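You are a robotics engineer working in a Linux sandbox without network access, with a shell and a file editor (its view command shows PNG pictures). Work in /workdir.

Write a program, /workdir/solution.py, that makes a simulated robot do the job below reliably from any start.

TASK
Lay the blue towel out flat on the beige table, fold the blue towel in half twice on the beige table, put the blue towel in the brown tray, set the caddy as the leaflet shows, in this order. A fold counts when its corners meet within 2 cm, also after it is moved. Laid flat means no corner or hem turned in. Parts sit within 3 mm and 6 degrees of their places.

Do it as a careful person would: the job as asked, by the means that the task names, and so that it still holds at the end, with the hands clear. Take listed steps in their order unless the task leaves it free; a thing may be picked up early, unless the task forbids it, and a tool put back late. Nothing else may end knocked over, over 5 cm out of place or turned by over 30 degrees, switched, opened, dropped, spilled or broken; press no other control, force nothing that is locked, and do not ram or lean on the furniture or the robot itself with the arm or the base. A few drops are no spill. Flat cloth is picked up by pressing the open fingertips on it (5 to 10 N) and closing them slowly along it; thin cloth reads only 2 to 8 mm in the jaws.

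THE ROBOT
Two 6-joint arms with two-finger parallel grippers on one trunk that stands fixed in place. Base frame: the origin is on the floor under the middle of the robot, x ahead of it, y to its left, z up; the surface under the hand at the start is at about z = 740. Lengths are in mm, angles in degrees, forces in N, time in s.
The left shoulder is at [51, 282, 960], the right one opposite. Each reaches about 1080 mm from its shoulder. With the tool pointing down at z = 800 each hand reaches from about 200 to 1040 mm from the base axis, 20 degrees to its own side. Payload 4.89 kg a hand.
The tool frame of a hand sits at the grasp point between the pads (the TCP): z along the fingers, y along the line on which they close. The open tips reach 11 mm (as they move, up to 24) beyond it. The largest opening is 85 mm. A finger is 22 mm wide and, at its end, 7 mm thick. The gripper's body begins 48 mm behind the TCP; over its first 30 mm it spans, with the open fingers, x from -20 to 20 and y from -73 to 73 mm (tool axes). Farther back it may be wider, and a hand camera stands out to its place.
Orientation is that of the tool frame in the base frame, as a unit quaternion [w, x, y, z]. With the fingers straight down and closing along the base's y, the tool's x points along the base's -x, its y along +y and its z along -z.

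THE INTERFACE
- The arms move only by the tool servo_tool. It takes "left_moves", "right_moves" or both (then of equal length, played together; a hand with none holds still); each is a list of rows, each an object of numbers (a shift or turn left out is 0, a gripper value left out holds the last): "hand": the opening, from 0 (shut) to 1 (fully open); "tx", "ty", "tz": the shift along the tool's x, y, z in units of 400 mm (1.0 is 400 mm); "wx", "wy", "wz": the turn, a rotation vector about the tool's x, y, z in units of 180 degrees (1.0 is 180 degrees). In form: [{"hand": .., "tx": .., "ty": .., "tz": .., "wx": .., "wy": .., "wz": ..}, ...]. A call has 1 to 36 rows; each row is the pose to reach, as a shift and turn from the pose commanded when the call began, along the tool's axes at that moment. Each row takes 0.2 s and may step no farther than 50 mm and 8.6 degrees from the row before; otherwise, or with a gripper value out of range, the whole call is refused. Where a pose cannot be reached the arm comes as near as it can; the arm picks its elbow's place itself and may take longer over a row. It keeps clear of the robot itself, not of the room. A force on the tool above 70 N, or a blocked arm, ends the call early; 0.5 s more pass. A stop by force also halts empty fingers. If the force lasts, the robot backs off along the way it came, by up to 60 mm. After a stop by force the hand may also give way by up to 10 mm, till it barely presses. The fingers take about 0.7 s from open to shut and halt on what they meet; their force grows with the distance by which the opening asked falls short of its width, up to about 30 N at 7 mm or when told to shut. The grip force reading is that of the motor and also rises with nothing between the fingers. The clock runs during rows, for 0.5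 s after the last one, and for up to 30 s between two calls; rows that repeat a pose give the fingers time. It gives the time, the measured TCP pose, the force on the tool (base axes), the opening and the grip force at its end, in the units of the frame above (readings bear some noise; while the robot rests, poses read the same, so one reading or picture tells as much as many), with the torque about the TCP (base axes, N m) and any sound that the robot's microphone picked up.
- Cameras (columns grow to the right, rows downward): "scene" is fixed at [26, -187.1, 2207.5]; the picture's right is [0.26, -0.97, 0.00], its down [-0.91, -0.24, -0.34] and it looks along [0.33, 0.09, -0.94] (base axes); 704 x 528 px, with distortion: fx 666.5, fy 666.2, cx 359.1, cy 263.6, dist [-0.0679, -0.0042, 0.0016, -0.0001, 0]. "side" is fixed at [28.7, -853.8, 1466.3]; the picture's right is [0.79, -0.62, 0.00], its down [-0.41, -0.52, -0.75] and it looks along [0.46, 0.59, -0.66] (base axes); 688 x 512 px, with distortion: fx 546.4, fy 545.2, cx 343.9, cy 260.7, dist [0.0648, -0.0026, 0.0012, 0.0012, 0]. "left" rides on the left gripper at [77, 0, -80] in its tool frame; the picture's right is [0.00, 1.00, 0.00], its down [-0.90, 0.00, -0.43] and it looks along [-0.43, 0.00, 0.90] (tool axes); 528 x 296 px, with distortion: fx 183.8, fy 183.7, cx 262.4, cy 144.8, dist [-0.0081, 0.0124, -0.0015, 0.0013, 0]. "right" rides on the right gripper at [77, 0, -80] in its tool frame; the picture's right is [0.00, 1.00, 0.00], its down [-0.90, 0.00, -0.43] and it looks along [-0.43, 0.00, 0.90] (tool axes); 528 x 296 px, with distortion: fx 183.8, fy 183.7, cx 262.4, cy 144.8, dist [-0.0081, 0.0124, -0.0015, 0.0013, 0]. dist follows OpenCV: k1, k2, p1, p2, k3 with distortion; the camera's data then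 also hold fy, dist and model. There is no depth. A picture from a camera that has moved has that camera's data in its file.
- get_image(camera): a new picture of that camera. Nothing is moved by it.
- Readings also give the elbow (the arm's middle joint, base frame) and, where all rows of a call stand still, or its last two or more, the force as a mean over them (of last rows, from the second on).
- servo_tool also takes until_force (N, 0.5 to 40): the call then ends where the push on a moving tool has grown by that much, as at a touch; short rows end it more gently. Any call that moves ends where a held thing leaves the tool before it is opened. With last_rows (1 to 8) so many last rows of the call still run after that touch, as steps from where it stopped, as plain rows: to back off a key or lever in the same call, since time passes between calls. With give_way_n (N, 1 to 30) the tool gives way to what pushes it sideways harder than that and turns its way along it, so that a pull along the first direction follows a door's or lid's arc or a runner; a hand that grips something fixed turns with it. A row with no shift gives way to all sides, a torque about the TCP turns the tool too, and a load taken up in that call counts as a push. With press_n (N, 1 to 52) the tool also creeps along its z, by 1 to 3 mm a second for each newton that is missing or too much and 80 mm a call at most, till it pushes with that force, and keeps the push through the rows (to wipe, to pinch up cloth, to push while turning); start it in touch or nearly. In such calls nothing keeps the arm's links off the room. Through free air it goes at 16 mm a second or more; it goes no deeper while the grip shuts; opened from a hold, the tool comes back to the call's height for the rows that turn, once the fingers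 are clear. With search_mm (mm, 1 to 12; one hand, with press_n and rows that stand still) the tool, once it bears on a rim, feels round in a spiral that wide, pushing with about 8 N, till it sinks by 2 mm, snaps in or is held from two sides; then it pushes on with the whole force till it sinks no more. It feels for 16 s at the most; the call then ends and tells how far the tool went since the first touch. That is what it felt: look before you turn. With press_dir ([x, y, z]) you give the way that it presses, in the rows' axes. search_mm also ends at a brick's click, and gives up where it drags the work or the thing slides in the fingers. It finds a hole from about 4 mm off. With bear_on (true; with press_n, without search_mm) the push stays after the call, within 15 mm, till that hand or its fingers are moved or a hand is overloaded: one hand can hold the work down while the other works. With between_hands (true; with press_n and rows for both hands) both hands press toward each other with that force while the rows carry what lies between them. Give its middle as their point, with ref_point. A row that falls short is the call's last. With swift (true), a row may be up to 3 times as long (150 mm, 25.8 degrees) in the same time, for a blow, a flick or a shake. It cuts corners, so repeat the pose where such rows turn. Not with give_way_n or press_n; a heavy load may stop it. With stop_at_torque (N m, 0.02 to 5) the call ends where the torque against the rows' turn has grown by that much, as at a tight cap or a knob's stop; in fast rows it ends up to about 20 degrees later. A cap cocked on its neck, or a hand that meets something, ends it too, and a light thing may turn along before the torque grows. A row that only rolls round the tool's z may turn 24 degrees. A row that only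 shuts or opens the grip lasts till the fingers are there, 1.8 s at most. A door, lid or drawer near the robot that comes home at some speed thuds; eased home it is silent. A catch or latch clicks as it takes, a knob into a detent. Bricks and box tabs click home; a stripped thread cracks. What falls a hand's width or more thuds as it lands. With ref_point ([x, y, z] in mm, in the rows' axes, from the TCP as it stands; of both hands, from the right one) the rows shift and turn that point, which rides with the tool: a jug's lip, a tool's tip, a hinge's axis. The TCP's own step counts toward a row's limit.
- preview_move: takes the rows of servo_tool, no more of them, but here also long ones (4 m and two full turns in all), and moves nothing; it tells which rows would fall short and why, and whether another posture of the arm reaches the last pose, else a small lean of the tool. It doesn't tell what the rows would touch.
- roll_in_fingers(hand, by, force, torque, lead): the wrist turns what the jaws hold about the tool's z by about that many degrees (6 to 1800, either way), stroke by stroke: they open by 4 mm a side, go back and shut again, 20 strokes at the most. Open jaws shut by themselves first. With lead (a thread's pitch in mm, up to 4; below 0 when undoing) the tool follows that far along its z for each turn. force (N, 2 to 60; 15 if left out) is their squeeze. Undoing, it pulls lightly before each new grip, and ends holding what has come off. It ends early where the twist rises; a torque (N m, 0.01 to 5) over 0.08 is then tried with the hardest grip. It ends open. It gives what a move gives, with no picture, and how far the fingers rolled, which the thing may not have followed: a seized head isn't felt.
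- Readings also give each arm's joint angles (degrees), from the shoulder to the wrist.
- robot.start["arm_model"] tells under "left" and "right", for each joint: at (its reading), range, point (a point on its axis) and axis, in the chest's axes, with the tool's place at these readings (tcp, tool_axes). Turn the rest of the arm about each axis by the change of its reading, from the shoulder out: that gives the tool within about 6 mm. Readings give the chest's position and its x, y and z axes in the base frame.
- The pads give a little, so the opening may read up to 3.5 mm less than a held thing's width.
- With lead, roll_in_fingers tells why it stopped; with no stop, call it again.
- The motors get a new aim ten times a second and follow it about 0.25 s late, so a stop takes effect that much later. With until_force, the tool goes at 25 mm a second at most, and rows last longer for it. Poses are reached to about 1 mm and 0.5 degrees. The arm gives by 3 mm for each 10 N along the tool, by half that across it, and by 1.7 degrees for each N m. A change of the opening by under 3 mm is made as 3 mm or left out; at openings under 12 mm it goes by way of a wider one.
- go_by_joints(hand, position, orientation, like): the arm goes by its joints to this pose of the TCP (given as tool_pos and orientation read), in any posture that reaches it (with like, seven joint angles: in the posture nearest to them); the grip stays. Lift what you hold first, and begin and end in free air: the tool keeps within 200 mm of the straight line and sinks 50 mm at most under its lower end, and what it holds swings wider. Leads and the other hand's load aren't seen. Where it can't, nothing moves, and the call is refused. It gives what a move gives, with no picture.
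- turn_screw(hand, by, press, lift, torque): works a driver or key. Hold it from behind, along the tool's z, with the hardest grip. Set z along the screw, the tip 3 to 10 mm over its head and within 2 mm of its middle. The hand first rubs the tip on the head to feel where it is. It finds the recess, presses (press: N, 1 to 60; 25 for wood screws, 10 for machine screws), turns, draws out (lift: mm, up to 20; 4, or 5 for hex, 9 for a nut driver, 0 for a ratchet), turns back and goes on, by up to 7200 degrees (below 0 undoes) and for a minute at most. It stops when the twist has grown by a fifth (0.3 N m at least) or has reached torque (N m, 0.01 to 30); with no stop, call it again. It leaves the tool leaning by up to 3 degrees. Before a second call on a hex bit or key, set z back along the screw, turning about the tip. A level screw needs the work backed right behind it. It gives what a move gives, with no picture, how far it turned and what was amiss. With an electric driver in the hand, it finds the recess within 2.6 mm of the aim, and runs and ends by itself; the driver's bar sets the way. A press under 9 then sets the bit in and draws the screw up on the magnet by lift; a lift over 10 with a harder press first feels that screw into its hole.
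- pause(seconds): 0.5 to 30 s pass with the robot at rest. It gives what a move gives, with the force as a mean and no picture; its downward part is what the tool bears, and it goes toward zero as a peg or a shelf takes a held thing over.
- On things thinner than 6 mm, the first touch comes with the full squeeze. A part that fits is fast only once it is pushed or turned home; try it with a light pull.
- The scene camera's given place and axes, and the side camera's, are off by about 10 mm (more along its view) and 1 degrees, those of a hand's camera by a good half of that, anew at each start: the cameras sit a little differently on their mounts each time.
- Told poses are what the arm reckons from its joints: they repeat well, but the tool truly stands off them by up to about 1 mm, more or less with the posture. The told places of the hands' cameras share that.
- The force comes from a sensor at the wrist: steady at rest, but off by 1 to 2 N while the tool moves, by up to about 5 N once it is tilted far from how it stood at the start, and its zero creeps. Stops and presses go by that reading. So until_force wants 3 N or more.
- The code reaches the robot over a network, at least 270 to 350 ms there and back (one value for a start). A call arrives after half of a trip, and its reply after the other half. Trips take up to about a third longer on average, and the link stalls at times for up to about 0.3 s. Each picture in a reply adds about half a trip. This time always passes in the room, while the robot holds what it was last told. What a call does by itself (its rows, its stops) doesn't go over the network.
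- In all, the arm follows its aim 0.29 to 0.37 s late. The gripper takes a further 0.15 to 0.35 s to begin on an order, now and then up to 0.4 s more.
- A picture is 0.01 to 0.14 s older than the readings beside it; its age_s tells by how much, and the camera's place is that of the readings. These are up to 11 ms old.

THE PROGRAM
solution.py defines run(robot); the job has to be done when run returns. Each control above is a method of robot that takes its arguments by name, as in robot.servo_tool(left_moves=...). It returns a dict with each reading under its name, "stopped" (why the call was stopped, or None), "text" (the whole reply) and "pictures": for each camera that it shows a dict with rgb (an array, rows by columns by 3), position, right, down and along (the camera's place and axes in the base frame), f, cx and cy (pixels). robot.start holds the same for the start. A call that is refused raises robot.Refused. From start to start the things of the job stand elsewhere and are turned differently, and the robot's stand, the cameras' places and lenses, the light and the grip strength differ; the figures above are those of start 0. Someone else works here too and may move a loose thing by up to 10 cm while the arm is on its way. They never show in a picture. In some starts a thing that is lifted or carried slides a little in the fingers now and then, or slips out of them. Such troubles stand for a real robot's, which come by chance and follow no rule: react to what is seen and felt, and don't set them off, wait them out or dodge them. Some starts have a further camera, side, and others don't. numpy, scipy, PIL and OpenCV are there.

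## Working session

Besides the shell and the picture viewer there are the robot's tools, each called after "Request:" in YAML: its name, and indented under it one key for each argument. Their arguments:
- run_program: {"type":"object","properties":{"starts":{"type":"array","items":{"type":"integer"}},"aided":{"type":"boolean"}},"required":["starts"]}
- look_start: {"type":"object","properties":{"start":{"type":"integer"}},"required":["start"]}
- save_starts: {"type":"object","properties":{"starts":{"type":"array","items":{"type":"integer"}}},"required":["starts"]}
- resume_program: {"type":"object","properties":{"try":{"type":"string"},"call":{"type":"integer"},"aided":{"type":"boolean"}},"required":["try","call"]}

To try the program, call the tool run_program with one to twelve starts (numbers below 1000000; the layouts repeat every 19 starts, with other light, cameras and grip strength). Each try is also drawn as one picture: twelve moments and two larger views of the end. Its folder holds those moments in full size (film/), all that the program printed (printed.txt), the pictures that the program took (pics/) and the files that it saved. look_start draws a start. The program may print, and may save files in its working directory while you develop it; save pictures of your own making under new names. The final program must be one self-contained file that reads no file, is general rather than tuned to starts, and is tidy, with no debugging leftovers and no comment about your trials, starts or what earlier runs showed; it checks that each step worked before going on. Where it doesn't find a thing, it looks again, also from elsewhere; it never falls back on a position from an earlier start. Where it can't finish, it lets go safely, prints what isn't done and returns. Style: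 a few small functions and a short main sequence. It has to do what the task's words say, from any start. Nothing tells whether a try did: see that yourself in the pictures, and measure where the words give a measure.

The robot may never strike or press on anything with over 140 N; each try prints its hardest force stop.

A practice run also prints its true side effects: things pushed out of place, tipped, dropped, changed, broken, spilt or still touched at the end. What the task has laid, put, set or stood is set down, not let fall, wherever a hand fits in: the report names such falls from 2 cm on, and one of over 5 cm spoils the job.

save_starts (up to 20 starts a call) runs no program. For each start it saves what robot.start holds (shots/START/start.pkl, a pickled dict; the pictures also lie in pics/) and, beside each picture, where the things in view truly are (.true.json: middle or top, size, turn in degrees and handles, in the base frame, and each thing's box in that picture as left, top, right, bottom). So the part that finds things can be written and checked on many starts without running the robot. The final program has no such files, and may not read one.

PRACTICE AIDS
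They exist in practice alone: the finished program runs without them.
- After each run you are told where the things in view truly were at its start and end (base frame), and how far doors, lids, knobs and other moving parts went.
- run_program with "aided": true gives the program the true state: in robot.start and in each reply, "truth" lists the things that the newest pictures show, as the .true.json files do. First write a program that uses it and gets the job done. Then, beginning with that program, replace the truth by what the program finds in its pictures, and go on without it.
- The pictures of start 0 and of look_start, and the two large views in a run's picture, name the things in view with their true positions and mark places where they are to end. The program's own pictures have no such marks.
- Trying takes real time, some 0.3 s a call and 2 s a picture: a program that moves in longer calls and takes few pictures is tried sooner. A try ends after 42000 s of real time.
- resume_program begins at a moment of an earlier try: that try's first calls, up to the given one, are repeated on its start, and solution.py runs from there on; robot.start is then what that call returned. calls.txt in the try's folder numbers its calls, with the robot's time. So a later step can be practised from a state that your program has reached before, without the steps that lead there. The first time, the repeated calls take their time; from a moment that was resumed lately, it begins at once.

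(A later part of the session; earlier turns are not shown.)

View /workdir/v/a.png

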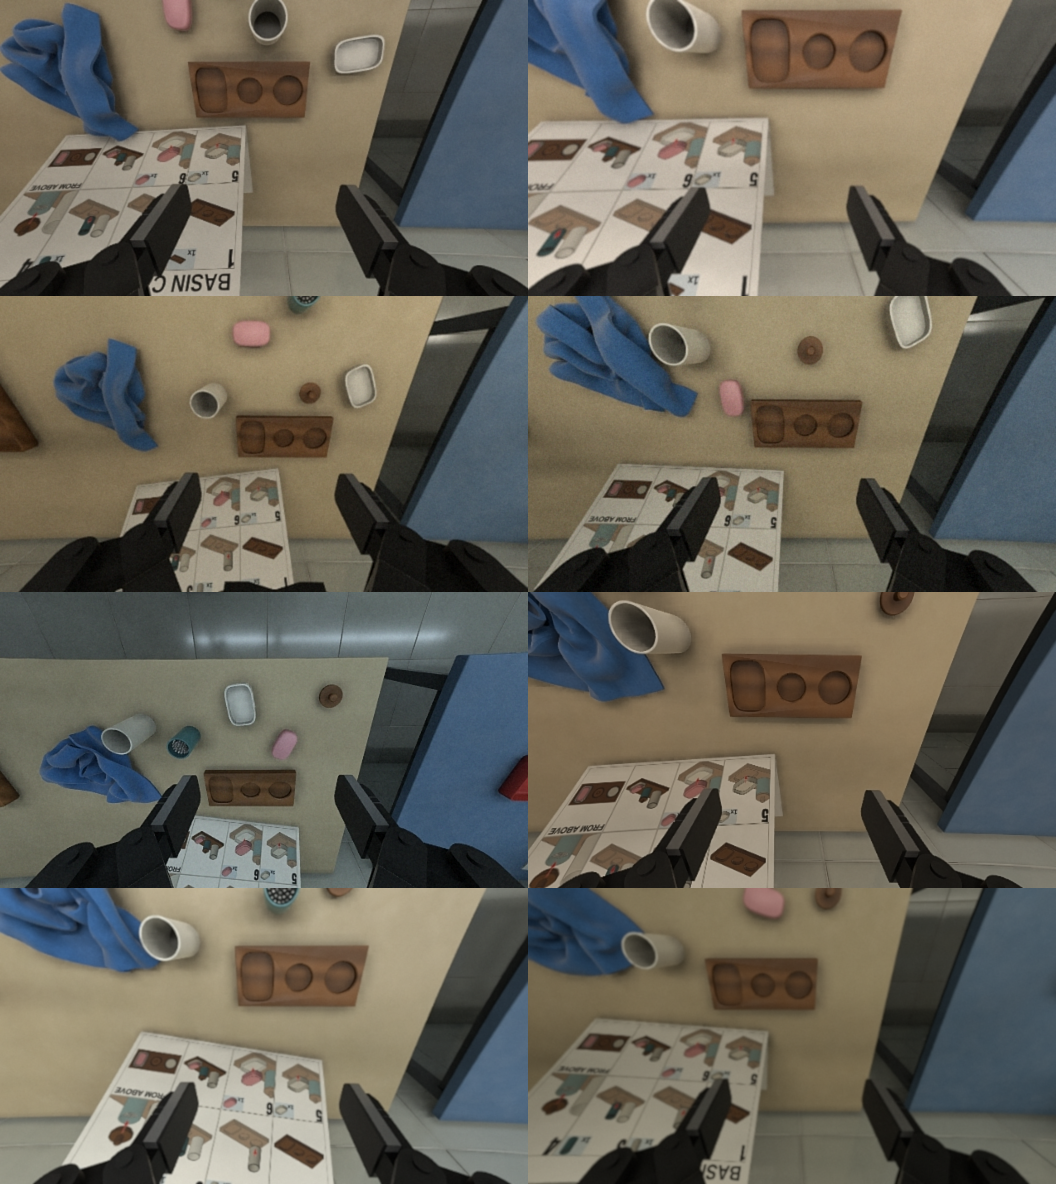

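```bash
mkdir -p /workdir/src /workdir/exp; cd /workdir
cat > src/base.py <<'EOF'
import math

import cv2
import numpy as np
from scipy import ndimage, optimize
from scipy.spatial.transform import Rotation, Slerp

HANDS = ("left", "right")
UP = np.array([0.0, 0.0, 1.0])
DOWN_AXES = np.diag([-1.0, 1.0, -1.0])


def unit(v):
    v = np.asarray(v, float)
    return v / max(np.linalg.norm(v), 1e-9)


def at(xy, z):
    return np.array([xy[0], xy[1], z], float)


def heading(v):
    return math.degrees(math.atan2(v[1], v[0]))


def along(angle):
    return np.array([math.cos(math.radians(angle)), math.sin(math.radians(angle))])


def wrap(angle, period=360.0):
    return (angle + period / 2) % period - period / 2


def turn(axis, angle):
    return Rotation.from_rotvec(unit(axis) * math.radians(angle)).as_matrix()


def down(yaw=0.0, lean=0.0, toward=None):
    """Tool axes with the fingers down, turned by yaw, the tips leaning toward a heading."""
    way = along(yaw if toward is None else toward)
    return turn([way[1], -way[0], 0], lean) @ turn(UP, yaw) @ DOWN_AXES


def tip_reach(width):
    """How far the fingertips stand beyond the TCP at this opening."""
    return 24.0 - 57.15 + math.sqrt(57.15 ** 2 - (width / 2 - 5.5) ** 2)


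class Rig:
    """The robot, with moves given as poses in the base frame."""

    def __init__(self, robot):
        self.robot = robot
        self.state = dict(robot.start)
        self.aim = {h: self.pose(h) for h in HANDS}
        self.grip = {h: self.width(h) for h in HANDS}

    def pose(self, hand):
        w, x, y, z = self.state[hand + "_orientation"]
        return np.array(self.state[hand + "_tool_pos"], float), Rotation.from_quat([x, y, z, w]).as_matrix()

    def width(self, hand):
        return self.state[hand + "_gripper_width"]

    def force(self, hand):
        return np.array(self.state[hand + "_contact_force"], float)

    def note(self, reply):
        self.state.update(reply)
        return reply

    def steps(self, hand, legs, counts):
        pos, axes = self.aim[hand]
        width, out = self.grip[hand], []
        for (p, r, w), n in zip(legs, counts):
            spin = Rotation.from_matrix(axes.T @ r).as_rotvec()
            for s in np.arange(1, n + 1) / n:
                out.append((pos + (p - pos) * s, axes @ Rotation.from_rotvec(spin * s).as_matrix(), width + (w - width) * s))
            pos, axes, width = p, r, w
        return out

    def fill(self, hand, legs):
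        pos, axes = self.aim[hand]
        width, out = self.grip[hand], []
        for leg in legs:
            p, r, w = (tuple(leg) + (None, None))[:3]
            new = (pos if p is None else np.array(p, float), axes if r is None else r, width if w is None else w)
            out.append((new, np.linalg.norm(new[0] - pos), math.degrees(Rotation.from_matrix(axes.T @ new[1]).magnitude()), abs(new[2] - width)))
            pos, axes, width = new
        return out

    def rows(self, hand, steps):
        pos, axes = self.aim[hand]
        rows = []
        for p, r, w in steps:
            shift = axes.T @ (p - pos) / 400.0
            spin = Rotation.from_matrix(axes.T @ r).as_rotvec() / math.pi
            row = dict(zip(("tx", "ty", "tz", "wx", "wy", "wz"), map(float, [*shift, *spin])))
            rows.append({**row, "hand": float(np.clip(w / 85.0, 0, 1))})
        return rows

    def move(self, paths, speed=230.0, jaw_speed=500.0, hold=0, **options):
        """Take each hand through its legs (position, axes, opening; None keeps the last)."""
        legs = {h: self.fill(h, p) for h, p in paths.items()}
        counts = [max(max(1, math.ceil(max(d / (0.2 * speed), a / 8.0, w / (0.2 * jaw_speed)) - 1e-6)) for _, d, a, w in group)
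                  for group in zip(*legs.values())]
        steps = {h: self.steps(h, [leg[0] for leg in legs[h]], counts) for h in legs}
        steps = {h: s + s[-1:] * hold for h, s in steps.items()}
        for first in range(0, sum(counts) + hold, 36):
            part = {h: s[first:first + 36] for h, s in steps.items()}
            reply = self.note(self.robot.servo_tool(**{h + "_moves": self.rows(h, s) for h, s in part.items()}, **options))
            for h, s in part.items():
                self.aim[h], self.grip[h] = s[-1][:2], s[-1][2]
                if reply["stopped"] or "press_n" in options:
                    self.aim[h] = self.pose(h)
            if reply["stopped"]:
                return reply["stopped"]
        return None

    def go(self, hand, pos=None, axes=None, width=None, **options):
        return self.move({hand: [(pos, axes, width)]}, **options)

    def picture(self, camera):
        return self.note(self.robot.get_image(camera=camera))["pictures"][camera]
EOF
cat > src/dev.py <<'EOF'


import pickle, time as _time
_n = [0]
def truth(rig, name="blue towel"):
    t = rig.state.get("truth")
    if isinstance(t, dict):
        t = t.get("things", t)
    for a in t or []:
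        if a["name"] == name:
            return a
def snap(rig, tag, cams=("scene", "side")):
    out = {}
    for c in cams:
        out[c] = rig.picture(c)
    _n[0] += 1
    pickle.dump({"pics": out, "state": {k: v for k, v in rig.state.items() if k != "pictures"}}, open("s%03d_%s.pkl" % (_n[0], tag), "wb"))
    t = truth(rig)
    print("SNAP", _n[0], tag, "t=%.1f" % rig.state["time"], t and (t["own_corners"], t["lies_open"]))
    return out
def say(rig, tag, hands=HANDS):
    print(tag, "t=%.1f" % rig.state["time"], "stop:", rig.state["stopped"], *["| %s %s F %s w %.1f g %.1f" % (h[0], rig.state[h + "_tool_pos"], rig.state[h + "_contact_force"], rig.width(h), rig.state[h + "_grasp_force"]) for h in hands])
EOF
cat > mk.sh <<'EOF'
#!/bin/bash
cat "$@" > /workdir/solution.py && python3 -m py_compile /workdir/solution.py && wc -l /workdir/solution.py
EOF
chmod +x mk.sh
cat > exp/e1.py <<'EOF'


def run(robot):
    import os
    t0 = _time.time()
    rig = Rig(robot)
    print(os.getcwd(), type(robot.start.get("truth")))
    tw = truth(rig)
    c = np.array(tw["own_corners"][2]); mid = np.array(tw["centre"])
    rig.move({"left": [((450, 500, 1050), down(0))], "right": [((350, -550, 1050), down(0))]})
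    print(rig.state["text"], list(rig.state["pictures"]), _time.time() - t0)
    snap(rig, "clear")
    print(_time.time() - t0)
    rig.go("right", at(mid[:2] + (-20, 0), 930), down(0))
    snap(rig, "over", ("right",))
    d = unit((mid - c)[:2])
    p = c[:2] + d * 25
    yaw = wrap(heading(d), 180)
    print("yaw", yaw)
    rig.go("right", at(p, 900), down(yaw), 40)
    rig.go("right", at(p, 800))
    snap(rig, "near", ("right",))
    rig.go("right", at(p, 755), speed=50, until_force=5)
    print(rig.state["text"])
    snap(rig, "touch", ("right",))
    rig.go("right", None, None, 0, jaw_speed=20, press_n=7, hold=3)
    print(rig.state["text"])
    snap(rig, "shut", ("right",))
    print(_time.time() - t0)
    rig.go("right", at(p, 900), speed=150)
    say(rig, "up")
    snap(rig, "up1", ("scene", "side", "right"))
    rig.go("right", at(mid, 1150), speed=150)
    say(rig, "up")
    snap(rig, "up2", ("scene", "side", "right"))
    rig.go("right", at(mid, 1300), speed=150)
    say(rig, "up")
    snap(rig, "up3", ("scene", "side", "right"))
    print(_time.time() - t0)
EOF
./mk.sh src/base.py src/dev.py exp/e1.py
```

```text
185 /workdir/solution.py
```

Request:
run_program:
  starts: [10]
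  aided: true

```text
start 10: the program ran to its end; ended at 38 s after 24 calls; force stops 0; side effects: none; picture: runs/003_start10/film.png
truly, at the start (base frame, mm): blue towel middle [538.0, -129.0, 763.0], its own corners [[468.0, -106.0, 743.0], [558.0, -212.0, 743.0], [668.0, -65.0, 743.0], [437.0, -50.0, 751.0]], 25% lying open; beige table top [678.0, -100.0, 740.0], turned -90.0 degrees; brown tray top [518.0, -480.0, 745.0], turned -90.0 degrees; tooth mug middle [534.0, 100.0, 784.0], turned 86.0 degrees; bud jar middle [352.0, 281.0, 775.0], turned 167.0 degrees; jar lid middle [527.0, 320.0, 754.0], turned -74.0 degrees; guest soap dish middle [511.0, 427.0, 751.0], turned -64.0 degrees; pink guest soap middle [411.0, 189.0, 752.0], turned -180.0 degrees; basin caddy middle [638.0, 265.0, 749.0], turned -90.0 degrees; leaflet middle [862.0, 64.0, 873.0], turned -81.0 degrees
truly, at the end (base frame, mm): blue towel middle [539.0, -126.0, 762.0], its own corners [[468.0, -106.0, 743.0], [558.0, -212.0, 743.0], [665.0, -48.0, 743.0], [436.0, -52.0, 751.0]], 25% lying open; beige table top [678.0, -100.0, 740.0], turned -90.0 degrees; brown tray top [518.0, -480.0, 745.0], turned -90.0 degrees; tooth mug middle [534.0, 100.0, 784.0], turned 86.0 degrees; bud jar middle [352.0, 281.0, 775.0], turned 167.0 degrees; jar lid middle [527.0, 320.0, 754.0], turned -74.0 degrees; guest soap dish middle [511.0, 427.0, 751.0], turned -64.0 degrees; pink guest soap middle [411.0, 189.0, 752.0], turned -180.0 degrees; basin caddy middle [638.0, 265.0, 749.0], turned -90.0 degrees
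.001, -0.227, 0.974, -0.003]
right_contact_force: [0.3, 0.4, 2.8]
right_torque: [-0.09, 0.06, 0.0]
right_gripper_width: 40.3
right_grasp_force: 0.6
right_joint angles: [19.1, 41.0, 0.0, 91.8, 132.8, 90.3, -7.1]
right_elbow: [321.0, -322.0, 1281.1]
right joints allow a turn about the tool's z of: [180.0, -160.0]
chest position: [0.2, -0.1, 959.9]
chest axes: [[1.0, 0.0, -0.0001], [0.0, 1.0, 0.0], [0.0001, 0.0, 1.0]]
stopped in row 5 (right hand): the force on the tool changed by as much as was asked; the commanded pose now lies on the row's line, as far along as the tool got
SNAP 4 touch t=15.4 ([[468.0, -106.0, 743.0], [558.0, -212.0, 743.0], [675.0, -64.0, 744.0], [440.0, -50.0, 751.0]], 0.25)
time: 24.9
left_tool_pos: [449.8, 500.2, 1049.9]
left_orientation: [0.0, 0.0, 1.0, 0.0]
left_contact_force: [-0.1, -0.3, -0.3]
left_mean force: [0.08, -0.19, -0.14]
left_torque: [0.04, 0.01, -0.01]
left_gripper_width: 85.1
left_grasp_force: 0.1
left_joint angles: [-31.3, -14.9, 0.0, 116.5, 101.6, 90.0, -31.3]
left_elbow: [-30.1, 357.0, 1371.1]
right_tool_pos: [646.3, -76.3, 772.3]
right_orientation: [0.001, -0.229, 0.974, -0.001]
right_contact_force: [1.7, -0.5, 7.1]
right_mean force: [1.33, -0.81, 6.86]
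right_torque: [-0.18, 0.1, 0.02]
right_gripper_width: 1.1
right_grasp_force: 2.1
right_joint angles: [19.1, 41.0, 0.0, 91.9, 133.0, 90.1, -7.3]
right_elbow: [321.0, -322.0, 1281.1]
right joints allow a turn about the tool's z of: [180.0, -160.0]
chest position: [0.0, -0.1, 959.9]
chest axes: [[1.0, 0.0, 0.0001], [0.0, 1.0, 0.0], [-0.0001, 0.0, 1.0]]
SNAP 5 shut t=24.9 ([[468.0, -106.0, 743.0], [558.0, -212.0, 743.0], [666.0, -50.0, 744.0], [436.0, -52.0, 751.0]], 0.25)
75.73962330818176
up t=28.2 stop: None | l [449.9, 500.2, 1049.8] F [0.4, -0.4, 0.0] w 85.1 g 0.0 | r [645.2, -76.2, 896.1] F [0.3, 0.4, -0.2] w 0.0 g 0.0
SNAP 6 up1 t=28.2 ([[468.0, -106.0, 743.0], [558.0, -212.0, 743.0], [665.0, -48.0, 743.0], [436.0, -52.0, 751.0]], 0.25)
up t=32.6 stop: None | l [450.0, 500.2, 1049.8] F [0.5, 0.0, 0.0] w 85.1 g 0.1 | r [537.6, -129.2, 1146.6] F [0.3, 0.3, -0.8] w 0.0 g 0.1
SNAP 7 up2 t=32.6 ([[468.0, -106.0, 743.0], [558.0, -212.0, 743.0], [665.0, -48.0, 743.0], [436.0, -52.0, 751.0]], 0.25)
up t=36.1 stop: None | l [450.0, 500.2, 1049.8] F [0.2, 0.2, 0.1] w 85.1 g 0.1 | r [539.2, -129.0, 1296.4] F [0.5, 0.2, -0.9] w 0.0 g 0.0
SNAP 8 up3 t=36.1 ([[468.0, -106.0, 743.0], [558.0, -212.0, 743.0], [665.0, -48.0, 743.0], [436.0, -52.0, 751.0]], 0.25)
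98.99440336227417
```

```bash
cd /workdir; ls runs/003_start10 runs/003_start10/*/ | head -80; head -60 runs/003_start10/printed.txt | cut -c1-200; cat runs/003_start10/calls.txt | cut -c1-150
cat > show.py <<'EOF'
import sys,glob,pickle,cv2,numpy as np
# usage: show.py RUN cam1,cam2 [n1,n2..] cols scale
run=glob.glob(f'/workdir/runs/{sys.argv[1]}*')[0]
cams=sys.argv[2].split(',')
sel=[int(x) for x in sys.argv[3].split(',')] if len(sys.argv)>3 and sys.argv[3]!='-' else None
cols=int(sys.argv[4]) if len(sys.argv)>4 else 2
W=int(sys.argv[5]) if len(sys.argv)>5 else 528
ims=[]
for f in sorted(glob.glob(run+'/**/s[0-9]*.pkl',recursive=True)):
    name=f.split('/')[-1][:-4]; n=int(name[1:4])
    if sel and n not in sel: continue
    d=pickle.load(open(f,'rb'))
    for c in cams:
        if c in d['pics']:
            im=d['pics'][c]['rgb'][:,:,::-1].copy()
            im=cv2.resize(im,(W,int(im.shape[0]*W/im.shape[1])),interpolation=cv2.INTER_AREA if W<im.shape[1] else cv2.INTER_CUBIC)
            cv2.putText(im,name+' '+c,(4,14),0,0.5,(0,255,255),1); ims.append(im)
rows=[]
for k in range(0,len(ims),cols):
    r=ims[k:k+cols]; H=max(i.shape[0] for i in r)
    r=[np.pad(i,((0,H-i.shape[0]),(0,0),(0,0))) for i in r]
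    r=np.hstack(r); rows.append(np.pad(r,((0,0),(0,W*cols-r.shape[1]),(0,0))))
cv2.imwrite('/workdir/v/a.png',np.vstack(rows))
EOF
python3 show.py 003 right 2,3,4,5 2 700
```

```text
runs/003_start10:
calls.txt
film
film.png
pics
printed.txt
s001_clear.pkl
s002_over.pkl
s003_near.pkl
s004_touch.pkl
s005_shut.pkl
s006_up1.pkl
s007_up2.pkl
s008_up3.pkl
solution.py

runs/003_start10/film/:
00_0s.png
01_3s.png
02_3s.png
03_8s.png
04_15s.png
05_25s.png
06_25s.png
07_28s.png
08_33s.png
09_36s.png
10_36s.png
11_38s.png

runs/003_start10/pics/:
000_left.json
000_left.png
000_right.json
000_right.png
000_scene.json
000_scene.png
000_side.json
000_side.png
002_scene.json
002_scene.png
003_side.json
003_side.png
005_right.json
005_right.png
009_right.json
009_right.png
012_right.json
012_right.png
015_right.json
015_right.png
017_scene.json
017_scene.png
018_side.json
018_side.png
019_right.json
019_right.png
021_scene.json
021_scene.png
022_side.json
022_side.png
023_right.json
023_right.png
025_scene.json
025_scene.png
026_side.json
026_side.png
027_right.json
027_right.png
/workdir/runs/003_start10 <class 'list'>
time: 2.8
left_tool_pos: [449.8, 500.2, 1050.1]
left_orientation: [0.001, 0.0, 1.0, -0.002]
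left_contact_force: [-0.2, -0.4, -0.2]
left_torque: [0.07, -0.03, 0.01]
left_gripper_width: 85.1
left_grasp_force: 0.0
left_joint angles: [-31.4, -14.9, 0.0, 116.5, 101.5, 89.8, -31.4]
left_elbow: [-30.1, 357.0, 1371.1]
right_tool_pos: [350.5, -550.1, 1050.1]
right_orientation: [0.002, 0.0, 1.0, 0.002]
right_contact_force: [0.3, -0.3, -0.2]
right_torque: [0.04, 0.06, 0.0]
right_gripper_width: 85.1
right_grasp_force: 0.1
right_joint angles: [-49.3, -28.3, 0.0, 124.5, 96.2, 89.7, -49.2]
right_elbow: [-65.9, -262.9, 1334.2]
left joints allow a turn about the tool's z of: [140.0, -200.0]
right joints allow a turn about the tool's z of: [220.0, -120.0]
chest position: [0.0, -0.1, 959.9]
chest axes: [[1.0, 0.0, 0.0001], [0.0, 1.0, 0.0], [-0.0001, 0.0, 1.0]] [] 3.264721393585205
SNAP 1 clear t=2.8 ([[468.0, -106.0, 743.0], [558.0, -212.0, 743.0], [668.0, -65.0, 743.0], [437.0, -50.0, 751.0]], 0.25)
5.396275758743286
SNAP 2 over t=7.9 ([[468.0, -106.0, 743.0], [558.0, -212.0, 743.0], [668.0, -65.0, 743.0], [437.0, -50.0, 751.0]], 0.25)
yaw 26.21137801783152
SNAP 3 near t=12.5 ([[468.0, -106.0, 743.0], [558.0, -212.0, 743.0], [669.0, -65.0, 743.0], [437.0, -50.0, 751.0]], 0.25)
time: 15.4
left_tool_pos: [450.0, 500.2, 1049.8]
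left_orientation: [0.0, 0.0, 1.0, 0.0]
left_contact_force: [0.2, 0.1, -0.2]
left_torque: [-0.01, 0.04, 0.0]
left_gripper_width: 85.1
left_grasp_force: 0.0
left_joint angles: [-31.3, -14.9, 0.0, 116.5, 101.6, 90.0, -31.3]
left_elbow: [-30.1, 357.0, 1371.1]
right_tool_pos: [646.4, -75.9, 772.9]
right_orientation: [0.001, -0.227, 0.974, -0.003]
right_contact_force: [0.3, 0.4, 2.8]
right_torque: [-0.09, 0.06, 0.0]
right_gripper_width: 40.3
right_grasp_force: 0.6
right_joint angles: [19.1, 41.0, 0.0, 91.8, 132.8, 90.3, -7.1]
right_elbow: [321.0, -322.0, 1281.1]
right joints allow a turn about the tool's z of: [180.0, -160.0]
chest position: [0.2, -0.1, 959.9]
chest axes: [[1.0, 0.0, -0.0001], [0.0, 1.0, 0.0], [0.0001, 0.0, 1.0]]
stopped in row 5 (right hand): the force on the tool changed by as much as was asked; the commanded pose now lies on the row's line, as far along as the tool got
SNAP 4 touch t=15.4 ([[468.0, -106.0, 743.0], [558.0, -212.0, 743.0], [675.0, -64.0, 744.0], [440.0, -50.0, 751.0]], 0.25)
time: 24.9
left_tool_pos: [449.8, 500.2, 1049.9]
left_orientation: [0.0, 0.0, 1.0, 0.0]
left_contact_force: [-0.1, -0.3, -0.3]
left_mean force: [0.08, -0.19, -0.14]
left_torque: [0.04, 0.01, -0.01]
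left_gripper_width: 85.1
left_grasp_force: 0.1
left_joint angles: [-31.3, -14.9, 0.0, 116.5, 101.6, 90.0, -31.3]
left_elbow: [-30.1, 357.0, 1371.1]
right_tool_pos: [646.3, -76.3, 772.3]
1 2.8 s servo_tool
2 3.2 s get_image
3 3.7 s get_image
4 7.9 s servo_tool
5 8.2 s get_image
6 10.9 s servo_tool
7 12.5 s servo_tool
8 12.8 s get_image
9 15.4 s servo_tool
10 15.8 s get_image
11 24.9 s servo_tool
12 25.2 s get_image
13 28.2 s servo_tool
14 28.5 s get_image
15 29.0 s get_image
16 29.5 s get_image
17 32.6 s servo_tool
18 32.9 s get_image
19 33.5 s get_image
20 34.0 s get_image
21 36.1 s servo_tool
22 36.5 s get_image
23 37.0 s get_image
24 37.5 s get_image
```

View /workdir/v/a.png

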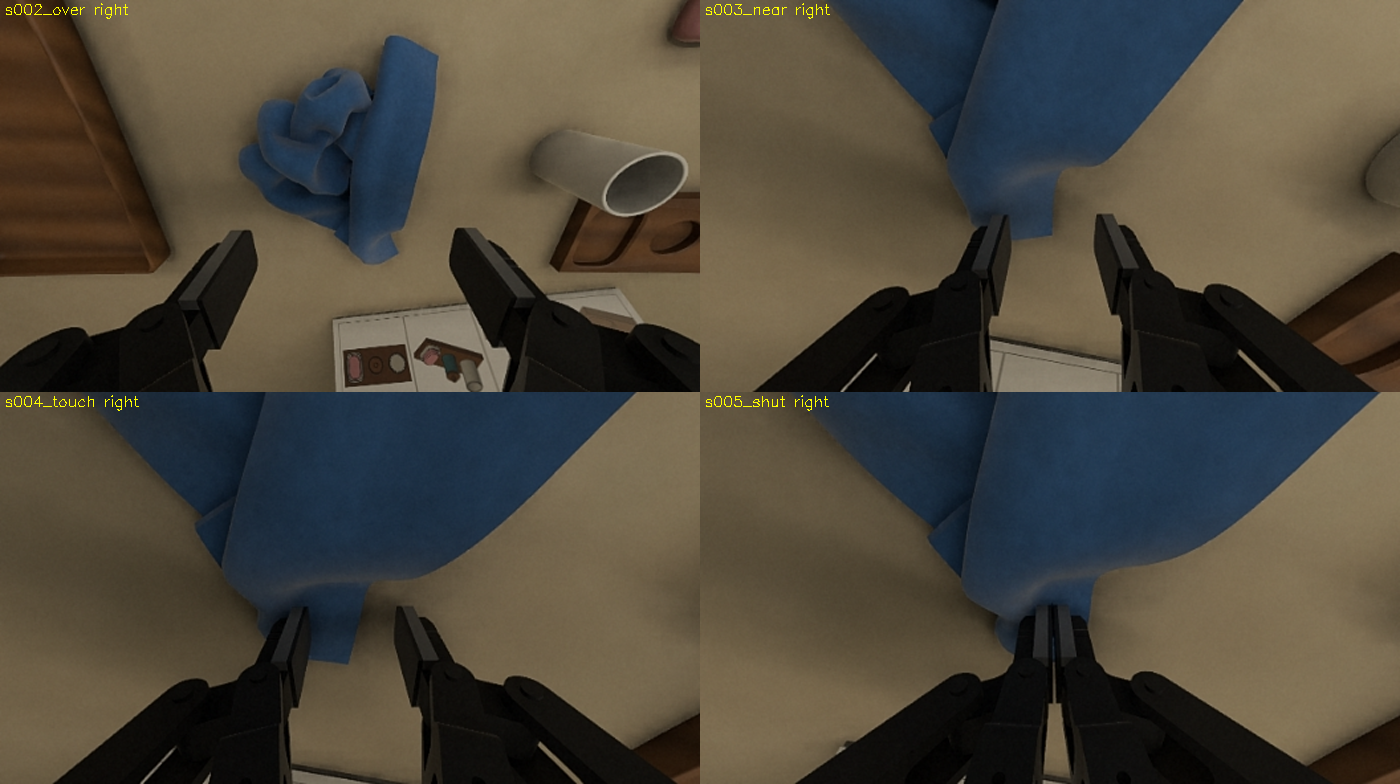

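```bash
cd /workdir; python3 - <<'EOF'
import re
s=open('src/base.py').read()
s=s.replace('''    def rows(self, hand, steps):
        pos, axes = self.aim[hand]
''','''    def commanded(self, hand):
        """The pose the motors aim at: the measured one, less what the arm gives under load."""
        pos, axes = self.pose(hand)
        push = axes.T @ self.force(hand)
        return pos - axes @ (push * (0.15, 0.15, 0.3)) * (np.linalg.norm(push) > 3), axes

    def rows(self, hand, steps):
        pos, axes = self.commanded(hand)
''')
s=s.replace('''                    self.aim[h] = self.pose(h)''','''                    self.aim[h] = self.commanded(h)''')
s=s.replace("a / 8.0","a / 7.5").replace("speed=230.0","speed=215.0")
open('src/base.py','w').write(s)
EOF
cat > exp/e2.py <<'EOF'


def run(robot):
    t0 = _time.time()
    rig = Rig(robot)
    tw = truth(rig)
    mid = np.array(tw["centre"])
    rig.move({"left": [((450, 500, 1050), down(0))], "right": [(at(mid[:2] + (-20, 0), 930), down(0))]})
    snap(rig, "over", ("right",))
    c2, c3 = np.array(tw["own_corners"][2:])
    e = unit((c3 - c2)[:2]); n = np.array([-e[1], e[0]]); n *= np.sign(n @ (mid - c3)[:2])
    p = c3[:2] - e * 25 + n * 25
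    yaw = wrap(heading(e), 180)
    rig.go("right", at(p, 830), down(yaw), 60)
    snap(rig, "near", ("right",))
    rig.go("right", at(p, 755), speed=50, until_force=5)
    say(rig, "touch", ["right"])
    snap(rig, "touch", ("right",))
    rig.go("right", None, None, 0, jaw_speed=30, press_n=7, hold=3)
    say(rig, "shut", ["right"])
    snap(rig, "shut", ("right",))
    rig.go("right", at(p, 900), speed=150)
    say(rig, "up", ["right"])
    snap(rig, "up1", ("side", "right"))
    q = np.array([min(mid[0], 600), mid[1] - 60])
    rig.go("right", at(q, 1100), speed=150)
    say(rig, "up", ["right"])
    snap(rig, "up2", ("side", "right"))
    rig.go("right", at(q, 1300), down(30, 60), speed=150)
    say(rig, "up", ["right"])
    snap(rig, "up3", ("scene", "side", "right"))
    robot.pause(seconds=2)
    snap(rig, "up4", ("side",))
    print(_time.time() - t0)
EOF
./mk.sh src/base.py src/dev.py exp/e2.py
```

```text
186 /workdir/solution.py
```

Request:
run_program:
  starts: [10,2,11,15]
  aided: true

```text
start 10: the program ran to its end; ended at 29 s after 20 calls; force stops 0; side effects: gt towel is still touched; picture: runs/004_start10/film.png
truly, at the start (base frame, mm): blue towel middle [538.0, -129.0, 763.0], its own corners [[468.0, -106.0, 743.0], [558.0, -212.0, 743.0], [668.0, -65.0, 743.0], [437.0, -50.0, 751.0]], 25% lying open; beige table top [678.0, -100.0, 740.0], turned -90.0 degrees; brown tray top [518.0, -480.0, 745.0], turned -90.0 degrees; tooth mug middle [534.0, 100.0, 784.0], turned 86.0 degrees; bud jar middle [352.0, 281.0, 775.0], turned 167.0 degrees; jar lid middle [527.0, 320.0, 754.0], turned -74.0 degrees; guest soap dish middle [511.0, 427.0, 751.0], turned -64.0 degrees; pink guest soap middle [411.0, 189.0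, 752.0], turned -180.0 degrees; basin caddy middle [638.0, 265.0, 749.0], turned -90.0 degrees; leaflet middle [862.0, 64.0, 873.0], turned -81.0 degrees
truly, at the end (base frame, mm): blue towel middle [573.0, -172.0, 1153.0], its own corners [[641.0, -280.0, 1033.0], [536.0, -111.0, 913.0], [599.0, -116.0, 1155.0], [521.0, -193.0, 1271.0]], 12% lying open; beige table top [678.0, -100.0, 740.0], turned -90.0 degrees; brown tray top [518.0, -480.0, 745.0], turned -90.0 degrees; tooth mug middle [534.0, 100.0, 784.0], turned 86.0 degrees; bud jar middle [352.0, 281.0, 775.0], turned 167.0 degrees; jar lid middle [527.0, 320.0, 754.0], turned -74.0 degrees; guest soap dish middle [511.0, 427.0, 751.0], turned -64.0 degrees; pink guest soap middle [411.0, 189.0, 752.0], turned -180.0 degrees; basin caddy middle [638.0, 265.0, 749.0], turned -90.0 degrees
SNAP 1 over t=2.2 ([[468.0, -106.0, 743.0], [558.0, -212.0, 743.0], [668.0, -65.0, 743.0], [437.0, -50.0, 751.0]], 0.25)
SNAP 2 near t=4.3 ([[468.0, -106.0, 743.0], [558.0, -212.0, 743.0], [668.0, -65.0, 743.0], [437.0, -50.0, 751.0]], 0.25)
touch t=8.8 stop: stopped in row 8 (right hand): the force on the tool changed by as much as was asked; the commanded pose now lies on the row's line, as far along as the tool got | r [461.0, -76.5, 762.2] F [-0.5, 0.9, 2.8] w 60.3 g 0.6
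SNAP 3 touch t=8.8 ([[469.0, -109.0, 741.0], [558.0, -212.0, 743.0], [669.0, -65.0, 743.0], [431.0, -53.0, 757.0]], 0.25)
shut t=13.8 stop: None | r [461.7, -76.5, 767.1] F [0.7, -1.5, 7.1] w 10.4 g 21.7
SNAP 4 shut t=13.8 ([[471.0, -84.0, 741.0], [558.0, -212.0, 743.0], [670.0, -68.0, 743.0], [429.0, -70.0, 763.0]], 0.24)
up t=16.3 stop: None | r [460.3, -77.6, 899.7] F [0.3, 0.4, -0.9] w 10.0 g 21.5
SNAP 5 up1 t=16.3 ([[427.0, -93.0, 745.0], [555.0, -208.0, 743.0], [586.0, -37.0, 743.0], [427.0, -71.0, 895.0]], 0.25)
up t=20.1 stop: None | r [536.8, -189.6, 1100.2] F [0.5, 0.3, -1.4] w 10.0 g 21.7
SNAP 6 up2 t=20.1 ([[607.0, -286.0, 799.0], [561.0, -161.0, 743.0], [623.0, -149.0, 921.0], [504.0, -183.0, 1095.0]], 0.12)
up t=24.1 stop: None | r [537.1, -188.9, 1299.8] F [-1.8, 1.4, -0.7] w 10.0 g 22.0
SNAP 7 up3 t=24.1 ([[650.0, -274.0, 1033.0], [535.0, -112.0, 913.0], [599.0, -116.0, 1155.0], [521.0, -193.0, 1271.0]], 0.12)
SNAP 8 up4 t=24.1 ([[643.0, -279.0, 1033.0], [536.0, -110.0, 913.0], [599.0, -116.0, 1155.0], [521.0, -193.0, 1271.0]], 0.12)
140.10299515724182

start 2: the program ran to its end; ended at 32 s after 20 calls; force stops 0; side effects: gt towel is still touched; picture: runs/004_start2/film.png
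truly, at the start (base frame, mm): blue towel middle [470.0, -170.0, 760.0], its own corners [[411.0, -188.0, 743.0], [537.0, -235.0, 744.0], [552.0, -14.0, 744.0], [353.0, -191.0, 755.0]], 30% lying open; beige table top [628.0, -200.0, 740.0], turned -90.0 degrees; brown tray top [468.0, -580.0, 745.0], turned -90.0 degrees; tooth mug middle [517.0, 373.0, 784.0], turned -138.0 degrees; bud jar middle [463.0, 97.0, 775.0], turned 116.0 degrees; jar lid middle [332.0, 220.0, 754.0], turned 31.0 degrees; guest soap dish middle [326.0, 21.0, 751.0], turned -2.0 degrees; pink guest soap middle [435.0, 204.0, 752.0], turned -176.0 degrees; basin caddy middle [588.0, 165.0, 749.0], turned -90.0 degrees; towel tray middle [468.0, -580.0, 757.0], turned -90.0 degrees; leaflet middle [832.0, -107.0, 873.0], turned -89.0 degrees
truly, at the end (base frame, mm): blue towel middle [521.0, -208.0, 1209.0], its own corners [[505.0, -209.0, 1285.0], [555.0, -239.0, 1055.0], [470.0, -192.0, 1104.0], [481.0, -216.0, 1257.0]], 11% lying open; beige table top [628.0, -200.0, 740.0], turned -90.0 degrees; brown tray top [468.0, -580.0, 745.0], turned -90.0 degrees; tooth mug middle [517.0, 373.0, 784.0], turned -138.0 degrees; bud jar middle [463.0, 97.0, 775.0], turned 116.0 degrees; jar lid middle [332.0, 220.0, 754.0], turned 31.0 degrees; guest soap dish middle [326.0, 21.0, 751.0], turned -2.0 degrees; pink guest soap middle [435.0, 204.0, 752.0], turned -176.0 degrees
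SNAP 1 over t=2.5 ([[411.0, -188.0, 743.0], [537.0, -235.0, 744.0], [552.0, -14.0, 744.0], [353.0, -191.0, 755.0]], 0.3)
SNAP 2 near t=5.4 ([[411.0, -188.0, 743.0], [537.0, -235.0, 744.0], [552.0, -14.0, 744.0], [353.0, -191.0, 755.0]], 0.3)
touch t=9.7 stop: stopped in row 8 (right hand): the force on the tool changed by as much as was asked; the commanded pose now lies on the row's line, as far along as the tool got | r [389.4, -192.7, 772.4] F [-0.9, 0.0, 3.1] w 60.0 g 0.4
SNAP 3 touch t=9.7 ([[403.0, -192.0, 742.0], [536.0, -235.0, 744.0], [552.0, -14.0, 744.0], [351.0, -191.0, 746.0]], 0.3)
shut t=16.1 stop: None | r [389.1, -192.0, 775.8] F [-1.5, 0.7, 8.2] w 8.5 g 33.2
SNAP 4 shut t=16.1 ([[400.0, -186.0, 741.0], [536.0, -236.0, 743.0], [541.0, -13.0, 744.0], [360.0, -204.0, 743.0]], 0.28)
up t=18.8 stop: None | r [388.1, -193.6, 900.1] F [0.3, 0.0, -1.0] w 8.5 g 32.3
SNAP 5 up1 t=18.8 ([[398.0, -188.0, 860.0], [537.0, -235.0, 743.0], [449.0, -32.0, 744.0], [362.0, -208.0, 864.0]], 0.26)
up t=22.5 stop: None | r [470.7, -229.7, 1099.1] F [-0.2, 0.0, -1.3] w 8.5 g 32.6
SNAP 6 up2 t=22.5 ([[480.0, -224.0, 1059.0], [508.0, -250.0, 821.0], [443.0, -198.0, 877.0], [445.0, -245.0, 1064.0]], 0.11)
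up t=26.4 stop: None | r [470.3, -230.1, 1300.3] F [0.0, -0.9, -2.0] w 8.1 g 32.4
SNAP 7 up3 t=26.4 ([[505.0, -209.0, 1285.0], [555.0, -240.0, 1055.0], [470.0, -192.0, 1104.0], [481.0, -216.0, 1257.0]], 0.11)
SNAP 8 up4 t=26.4 ([[505.0, -209.0, 1285.0], [555.0, -239.0, 1055.0], [471.0, -193.0, 1104.0], [481.0, -216.0, 1257.0]], 0.11)
181.32936763763428

start 11: the program ran to its end; ended at 33 s after 20 calls; force stops 0; side effects: gt towel is still touched; picture: runs/004_start11/film.png
truly, at the start (base frame, mm): blue towel middle [556.0, -44.0, 765.0], its own corners [[485.0, -49.0, 743.0], [601.0, -134.0, 743.0], [621.0, 85.0, 744.0], [434.0, -46.0, 756.0]], 25% lying open; beige table top [728.0, -50.0, 740.0], turned -90.0 degrees; brown tray top [568.0, -430.0, 745.0], turned -90.0 degrees; tooth mug middle [533.0, 99.0, 784.0], turned -64.0 degrees; bud jar middle [418.0, 99.0, 775.0], turned 18.0 degrees; jar lid middle [539.0, 318.0, 754.0], turned -129.0 degrees; guest soap dish middle [489.0, 486.0, 751.0], turned 122.0 degrees; pink guest soap middle [629.0, 160.0, 752.0], turned -88.0 degrees; basin caddy middle [688.0, 315.0, 749.0], turned -90.0 degrees; towel tray middle [568.0, -430.0, 757.0], turned -90.0 degrees; leaflet middle [904.0, 52.0, 873.0], turned -92.0 degrees
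truly, at the end (base frame, mm): blue towel middle [589.0, -82.0, 1118.0], its own corners [[587.0, -113.0, 951.0], [619.0, -55.0, 871.0], [599.0, -26.0, 1138.0], [540.0, -110.0, 1283.0]], 11% lying open; beige table top [728.0, -50.0, 740.0], turned -90.0 degrees; brown tray top [568.0, -430.0, 745.0], turned -90.0 degrees; tooth mug middle [533.0, 99.0, 784.0], turned -64.0 degrees; bud jar middle [418.0, 99.0, 775.0], turned 18.0 degrees; jar lid middle [539.0, 318.0, 754.0], turned -129.0 degrees; guest soap dish middle [489.0, 486.0, 751.0], turned 122.0 degrees; pink guest soap middle [629.0, 160.0, 752.0], turned -88.0 degrees; basin caddy middle [688.0, 315.0, 749.0], turned -90.0 degrees
SNAP 1 over t=3.1 ([[485.0, -49.0, 743.0], [601.0, -134.0, 743.0], [621.0, 85.0, 744.0], [434.0, -46.0, 756.0]], 0.25)
SNAP 2 near t=6.4 ([[485.0, -49.0, 743.0], [601.0, -134.0, 743.0], [621.0, 85.0, 744.0], [434.0, -46.0, 756.0]], 0.25)
touch t=10.9 stop: stopped in row 8 (right hand): the force on the tool changed by as much as was asked; the commanded pose now lies on the row's line, as far along as the tool got | r [469.9, -52.2, 767.9] F [-0.6, -0.4, 3.6] w 60.1 g 0.5
SNAP 3 touch t=10.9 ([[479.0, -60.0, 743.0], [602.0, -133.0, 743.0], [621.0, 85.0, 743.0], [438.0, -60.0, 763.0]], 0.25)
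shut t=18.1 stop: None | r [470.1, -52.7, 769.0] F [1.7, -0.2, 8.0] w 13.3 g 20.2
SNAP 4 shut t=18.1 ([[476.0, -56.0, 742.0], [602.0, -133.0, 744.0], [621.0, 85.0, 743.0], [445.0, -65.0, 769.0]], 0.25)
up t=20.6 stop: None | r [468.9, -51.9, 900.1] F [0.1, -1.0, -0.7] w 12.7 g 19.5
SNAP 5 up1 t=20.6 ([[448.0, -56.0, 747.0], [603.0, -132.0, 744.0], [556.0, 79.0, 744.0], [444.0, -64.0, 900.0]], 0.24)
up t=24.2 stop: None | r [554.2, -104.0, 1100.3] F [0.0, -0.2, -1.0] w 12.7 g 19.2
SNAP 6 up2 t=24.2 ([[506.0, -164.0, 743.0], [604.0, -129.0, 743.0], [593.0, -31.0, 897.0], [530.0, -116.0, 1100.0]], 0.13)
up t=27.8 stop: None | r [554.7, -104.3, 1300.7] F [-0.7, -0.4, -0.2] w 12.0 g 18.3
SNAP 7 up3 t=27.8 ([[591.0, -109.0, 950.0], [615.0, -68.0, 871.0], [600.0, -30.0, 1136.0], [540.0, -109.0, 1283.0]], 0.11)
SNAP 8 up4 t=27.8 ([[586.0, -113.0, 951.0], [617.0, -60.0, 871.0], [599.0, -27.0, 1137.0], [540.0, -110.0, 1283.0]], 0.11)
154.5937626361847

start 15: the program ran to its end; ended at 30 s after 20 calls; force stops 0; side effects: gt towel is still touched; picture: runs/004_start15/film.png
truly, at the start (base frame, mm): blue towel middle [470.0, -167.0, 761.0], its own corners [[406.0, -183.0, 743.0], [536.0, -240.0, 743.0], [535.0, -24.0, 743.0], [345.0, -184.0, 743.0]], 28% lying open; beige table top [628.0, -150.0, 740.0], turned -90.0 degrees; brown tray top [468.0, -530.0, 745.0], turned -90.0 degrees; tooth mug middle [524.0, 5.0, 784.0], turned -100.0 degrees; bud jar middle [461.0, 173.0, 775.0], turned -68.0 degrees; jar lid middle [438.0, 268.0, 754.0], turned 109.0 degrees; guest soap dish middle [334.0, 242.0, 751.0], turned 2.0 degrees; pink guest soap middle [367.0, 81.0, 752.0], turned 84.0 degrees; basin caddy middle [588.0, 215.0, 749.0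], turned -90.0 degrees; leaflet middle [838.0, 64.0, 873.0], turned -100.0 degrees; towel tray middle [468.0, -530.0, 757.0], turned -90.0 degrees
truly, at the end (base frame, mm): blue towel middle [507.0, -214.0, 1212.0], its own corners [[495.0, -216.0, 1309.0], [464.0, -215.0, 1049.0], [497.0, -159.0, 1132.0], [477.0, -211.0, 1258.0]], 12% lying open; beige table top [628.0, -150.0, 740.0], turned -90.0 degrees; brown tray top [468.0, -530.0, 745.0], turned -90.0 degrees; tooth mug middle [524.0, 5.0, 784.0], turned -100.0 degrees; bud jar middle [461.0, 173.0, 775.0], turned -68.0 degrees; jar lid middle [438.0, 268.0, 754.0], turned 109.0 degrees; guest soap dish middle [334.0, 242.0, 751.0], turned 2.0 degrees; pink guest soap middle [367.0, 81.0, 752.0], turned 84.0 degrees; basin caddy middle [588.0, 215.0, 749.0], turned -90.0 degrees
SNAP 1 over t=2.6 ([[406.0, -183.0, 743.0], [536.0, -240.0, 743.0], [535.0, -24.0, 743.0], [345.0, -184.0, 743.0]], 0.28)
SNAP 2 near t=5.5 ([[406.0, -183.0, 743.0], [536.0, -240.0, 743.0], [535.0, -24.0, 743.0], [345.0, -184.0, 743.0]], 0.28)
touch t=10.0 stop: stopped in row 8 (right hand): the force on the tool changed by as much as was asked; the commanded pose now lies on the row's line, as far along as the tool got | r [380.9, -187.5, 764.8] F [0.7, 0.1, 2.9] w 60.0 g 0.9
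SNAP 3 touch t=10.0 ([[405.0, -187.0, 743.0], [536.0, -240.0, 743.0], [535.0, -24.0, 743.0], [337.0, -179.0, 744.0]], 0.28)
shut t=14.9 stop: None | r [381.8, -187.4, 770.0] F [0.6, -0.7, 8.0] w 12.0 g 21.1
SNAP 4 shut t=14.9 ([[399.0, -176.0, 751.0], [536.0, -239.0, 745.0], [535.0, -24.0, 743.0], [352.0, -196.0, 743.0]], 0.26)
up t=17.4 stop: None | r [379.2, -188.0, 899.4] F [-0.1, 0.4, -1.0] w 11.5 g 20.3
SNAP 5 up1 t=17.4 ([[398.0, -178.0, 881.0], [536.0, -237.0, 743.0], [448.0, -48.0, 745.0], [351.0, -198.0, 861.0]], 0.25)
up t=21.0 stop: None | r [469.2, -227.2, 1100.2] F [0.0, 0.3, -1.1] w 11.5 g 20.3
SNAP 6 up2 t=21.0 ([[488.0, -217.0, 1082.0], [475.0, -254.0, 848.0], [451.0, -180.0, 889.0], [441.0, -237.0, 1062.0]], 0.12)
up t=24.8 stop: None | r [469.5, -227.4, 1300.2] F [0.5, 0.3, -1.9] w 9.2 g 21.0
SNAP 7 up3 t=24.8 ([[495.0, -216.0, 1309.0], [459.0, -214.0, 1049.0], [496.0, -159.0, 1132.0], [477.0, -211.0, 1258.0]], 0.12)
SNAP 8 up4 t=24.8 ([[495.0, -216.0, 1309.0], [464.0, -215.0, 1049.0], [496.0, -159.0, 1132.0], [477.0, -211.0, 1258.0]], 0.12)
140.93524384498596
```

```bash
cd /workdir; ls runs
```

```text
002_start8
003_start10
004_start10
004_start11
004_start15
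004_start2
```

```bash
cd /workdir; cat > show.py <<'EOF'
import sys,glob,pickle,cv2,numpy as np
# usage: show.py RUNGLOB cam1,cam2 [n1,n2..|tag1,tag2|-] cols width
runs=sorted(r for g in sys.argv[1].split(',') for r in glob.glob(f'/workdir/runs/{g}'))
cams=sys.argv[2].split(',')
sel=sys.argv[3].split(',') if len(sys.argv)>3 and sys.argv[3]!='-' else None
cols=int(sys.argv[4]) if len(sys.argv)>4 else 2
W=int(sys.argv[5]) if len(sys.argv)>5 else 528
ims=[]
for run in runs:
  for f in sorted(glob.glob(run+'/s[0-9]*.pkl')):
    name=f.split('/')[-1][:-4]; n=int(name[1:4])
    if sel and str(n) not in sel and name[5:] not in sel: continue
    d=pickle.load(open(f,'rb'))
    for c in cams:
        if c in d['pics']:
            im=d['pics'][c]['rgb'][:,:,::-1].copy()
            im=cv2.resize(im,(W,int(im.shape[0]*W/im.shape[1])),interpolation=cv2.INTER_AREA if W<im.shape[1] else cv2.INTER_CUBIC)
            cv2.putText(im,run.split('start')[-1]+' '+name+' '+c,(4,14),0,0.5,(0,255,255),1); ims.append(im)
rows=[]
for k in range(0,len(ims),cols):
    r=ims[k:k+cols]; H=max(i.shape[0] for i in r)
    r=[np.pad(i,((0,H-i.shape[0]),(0,0),(0,0))) for i in r]
    r=np.hstack(r); rows.append(np.pad(r,((0,0),(0,W*cols-r.shape[1]),(0,0))))
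cv2.imwrite('/workdir/v/a.png',np.vstack(rows))
EOF
python3 show.py '004*' side,scene 7 4 400
```

```text
(no output)
```

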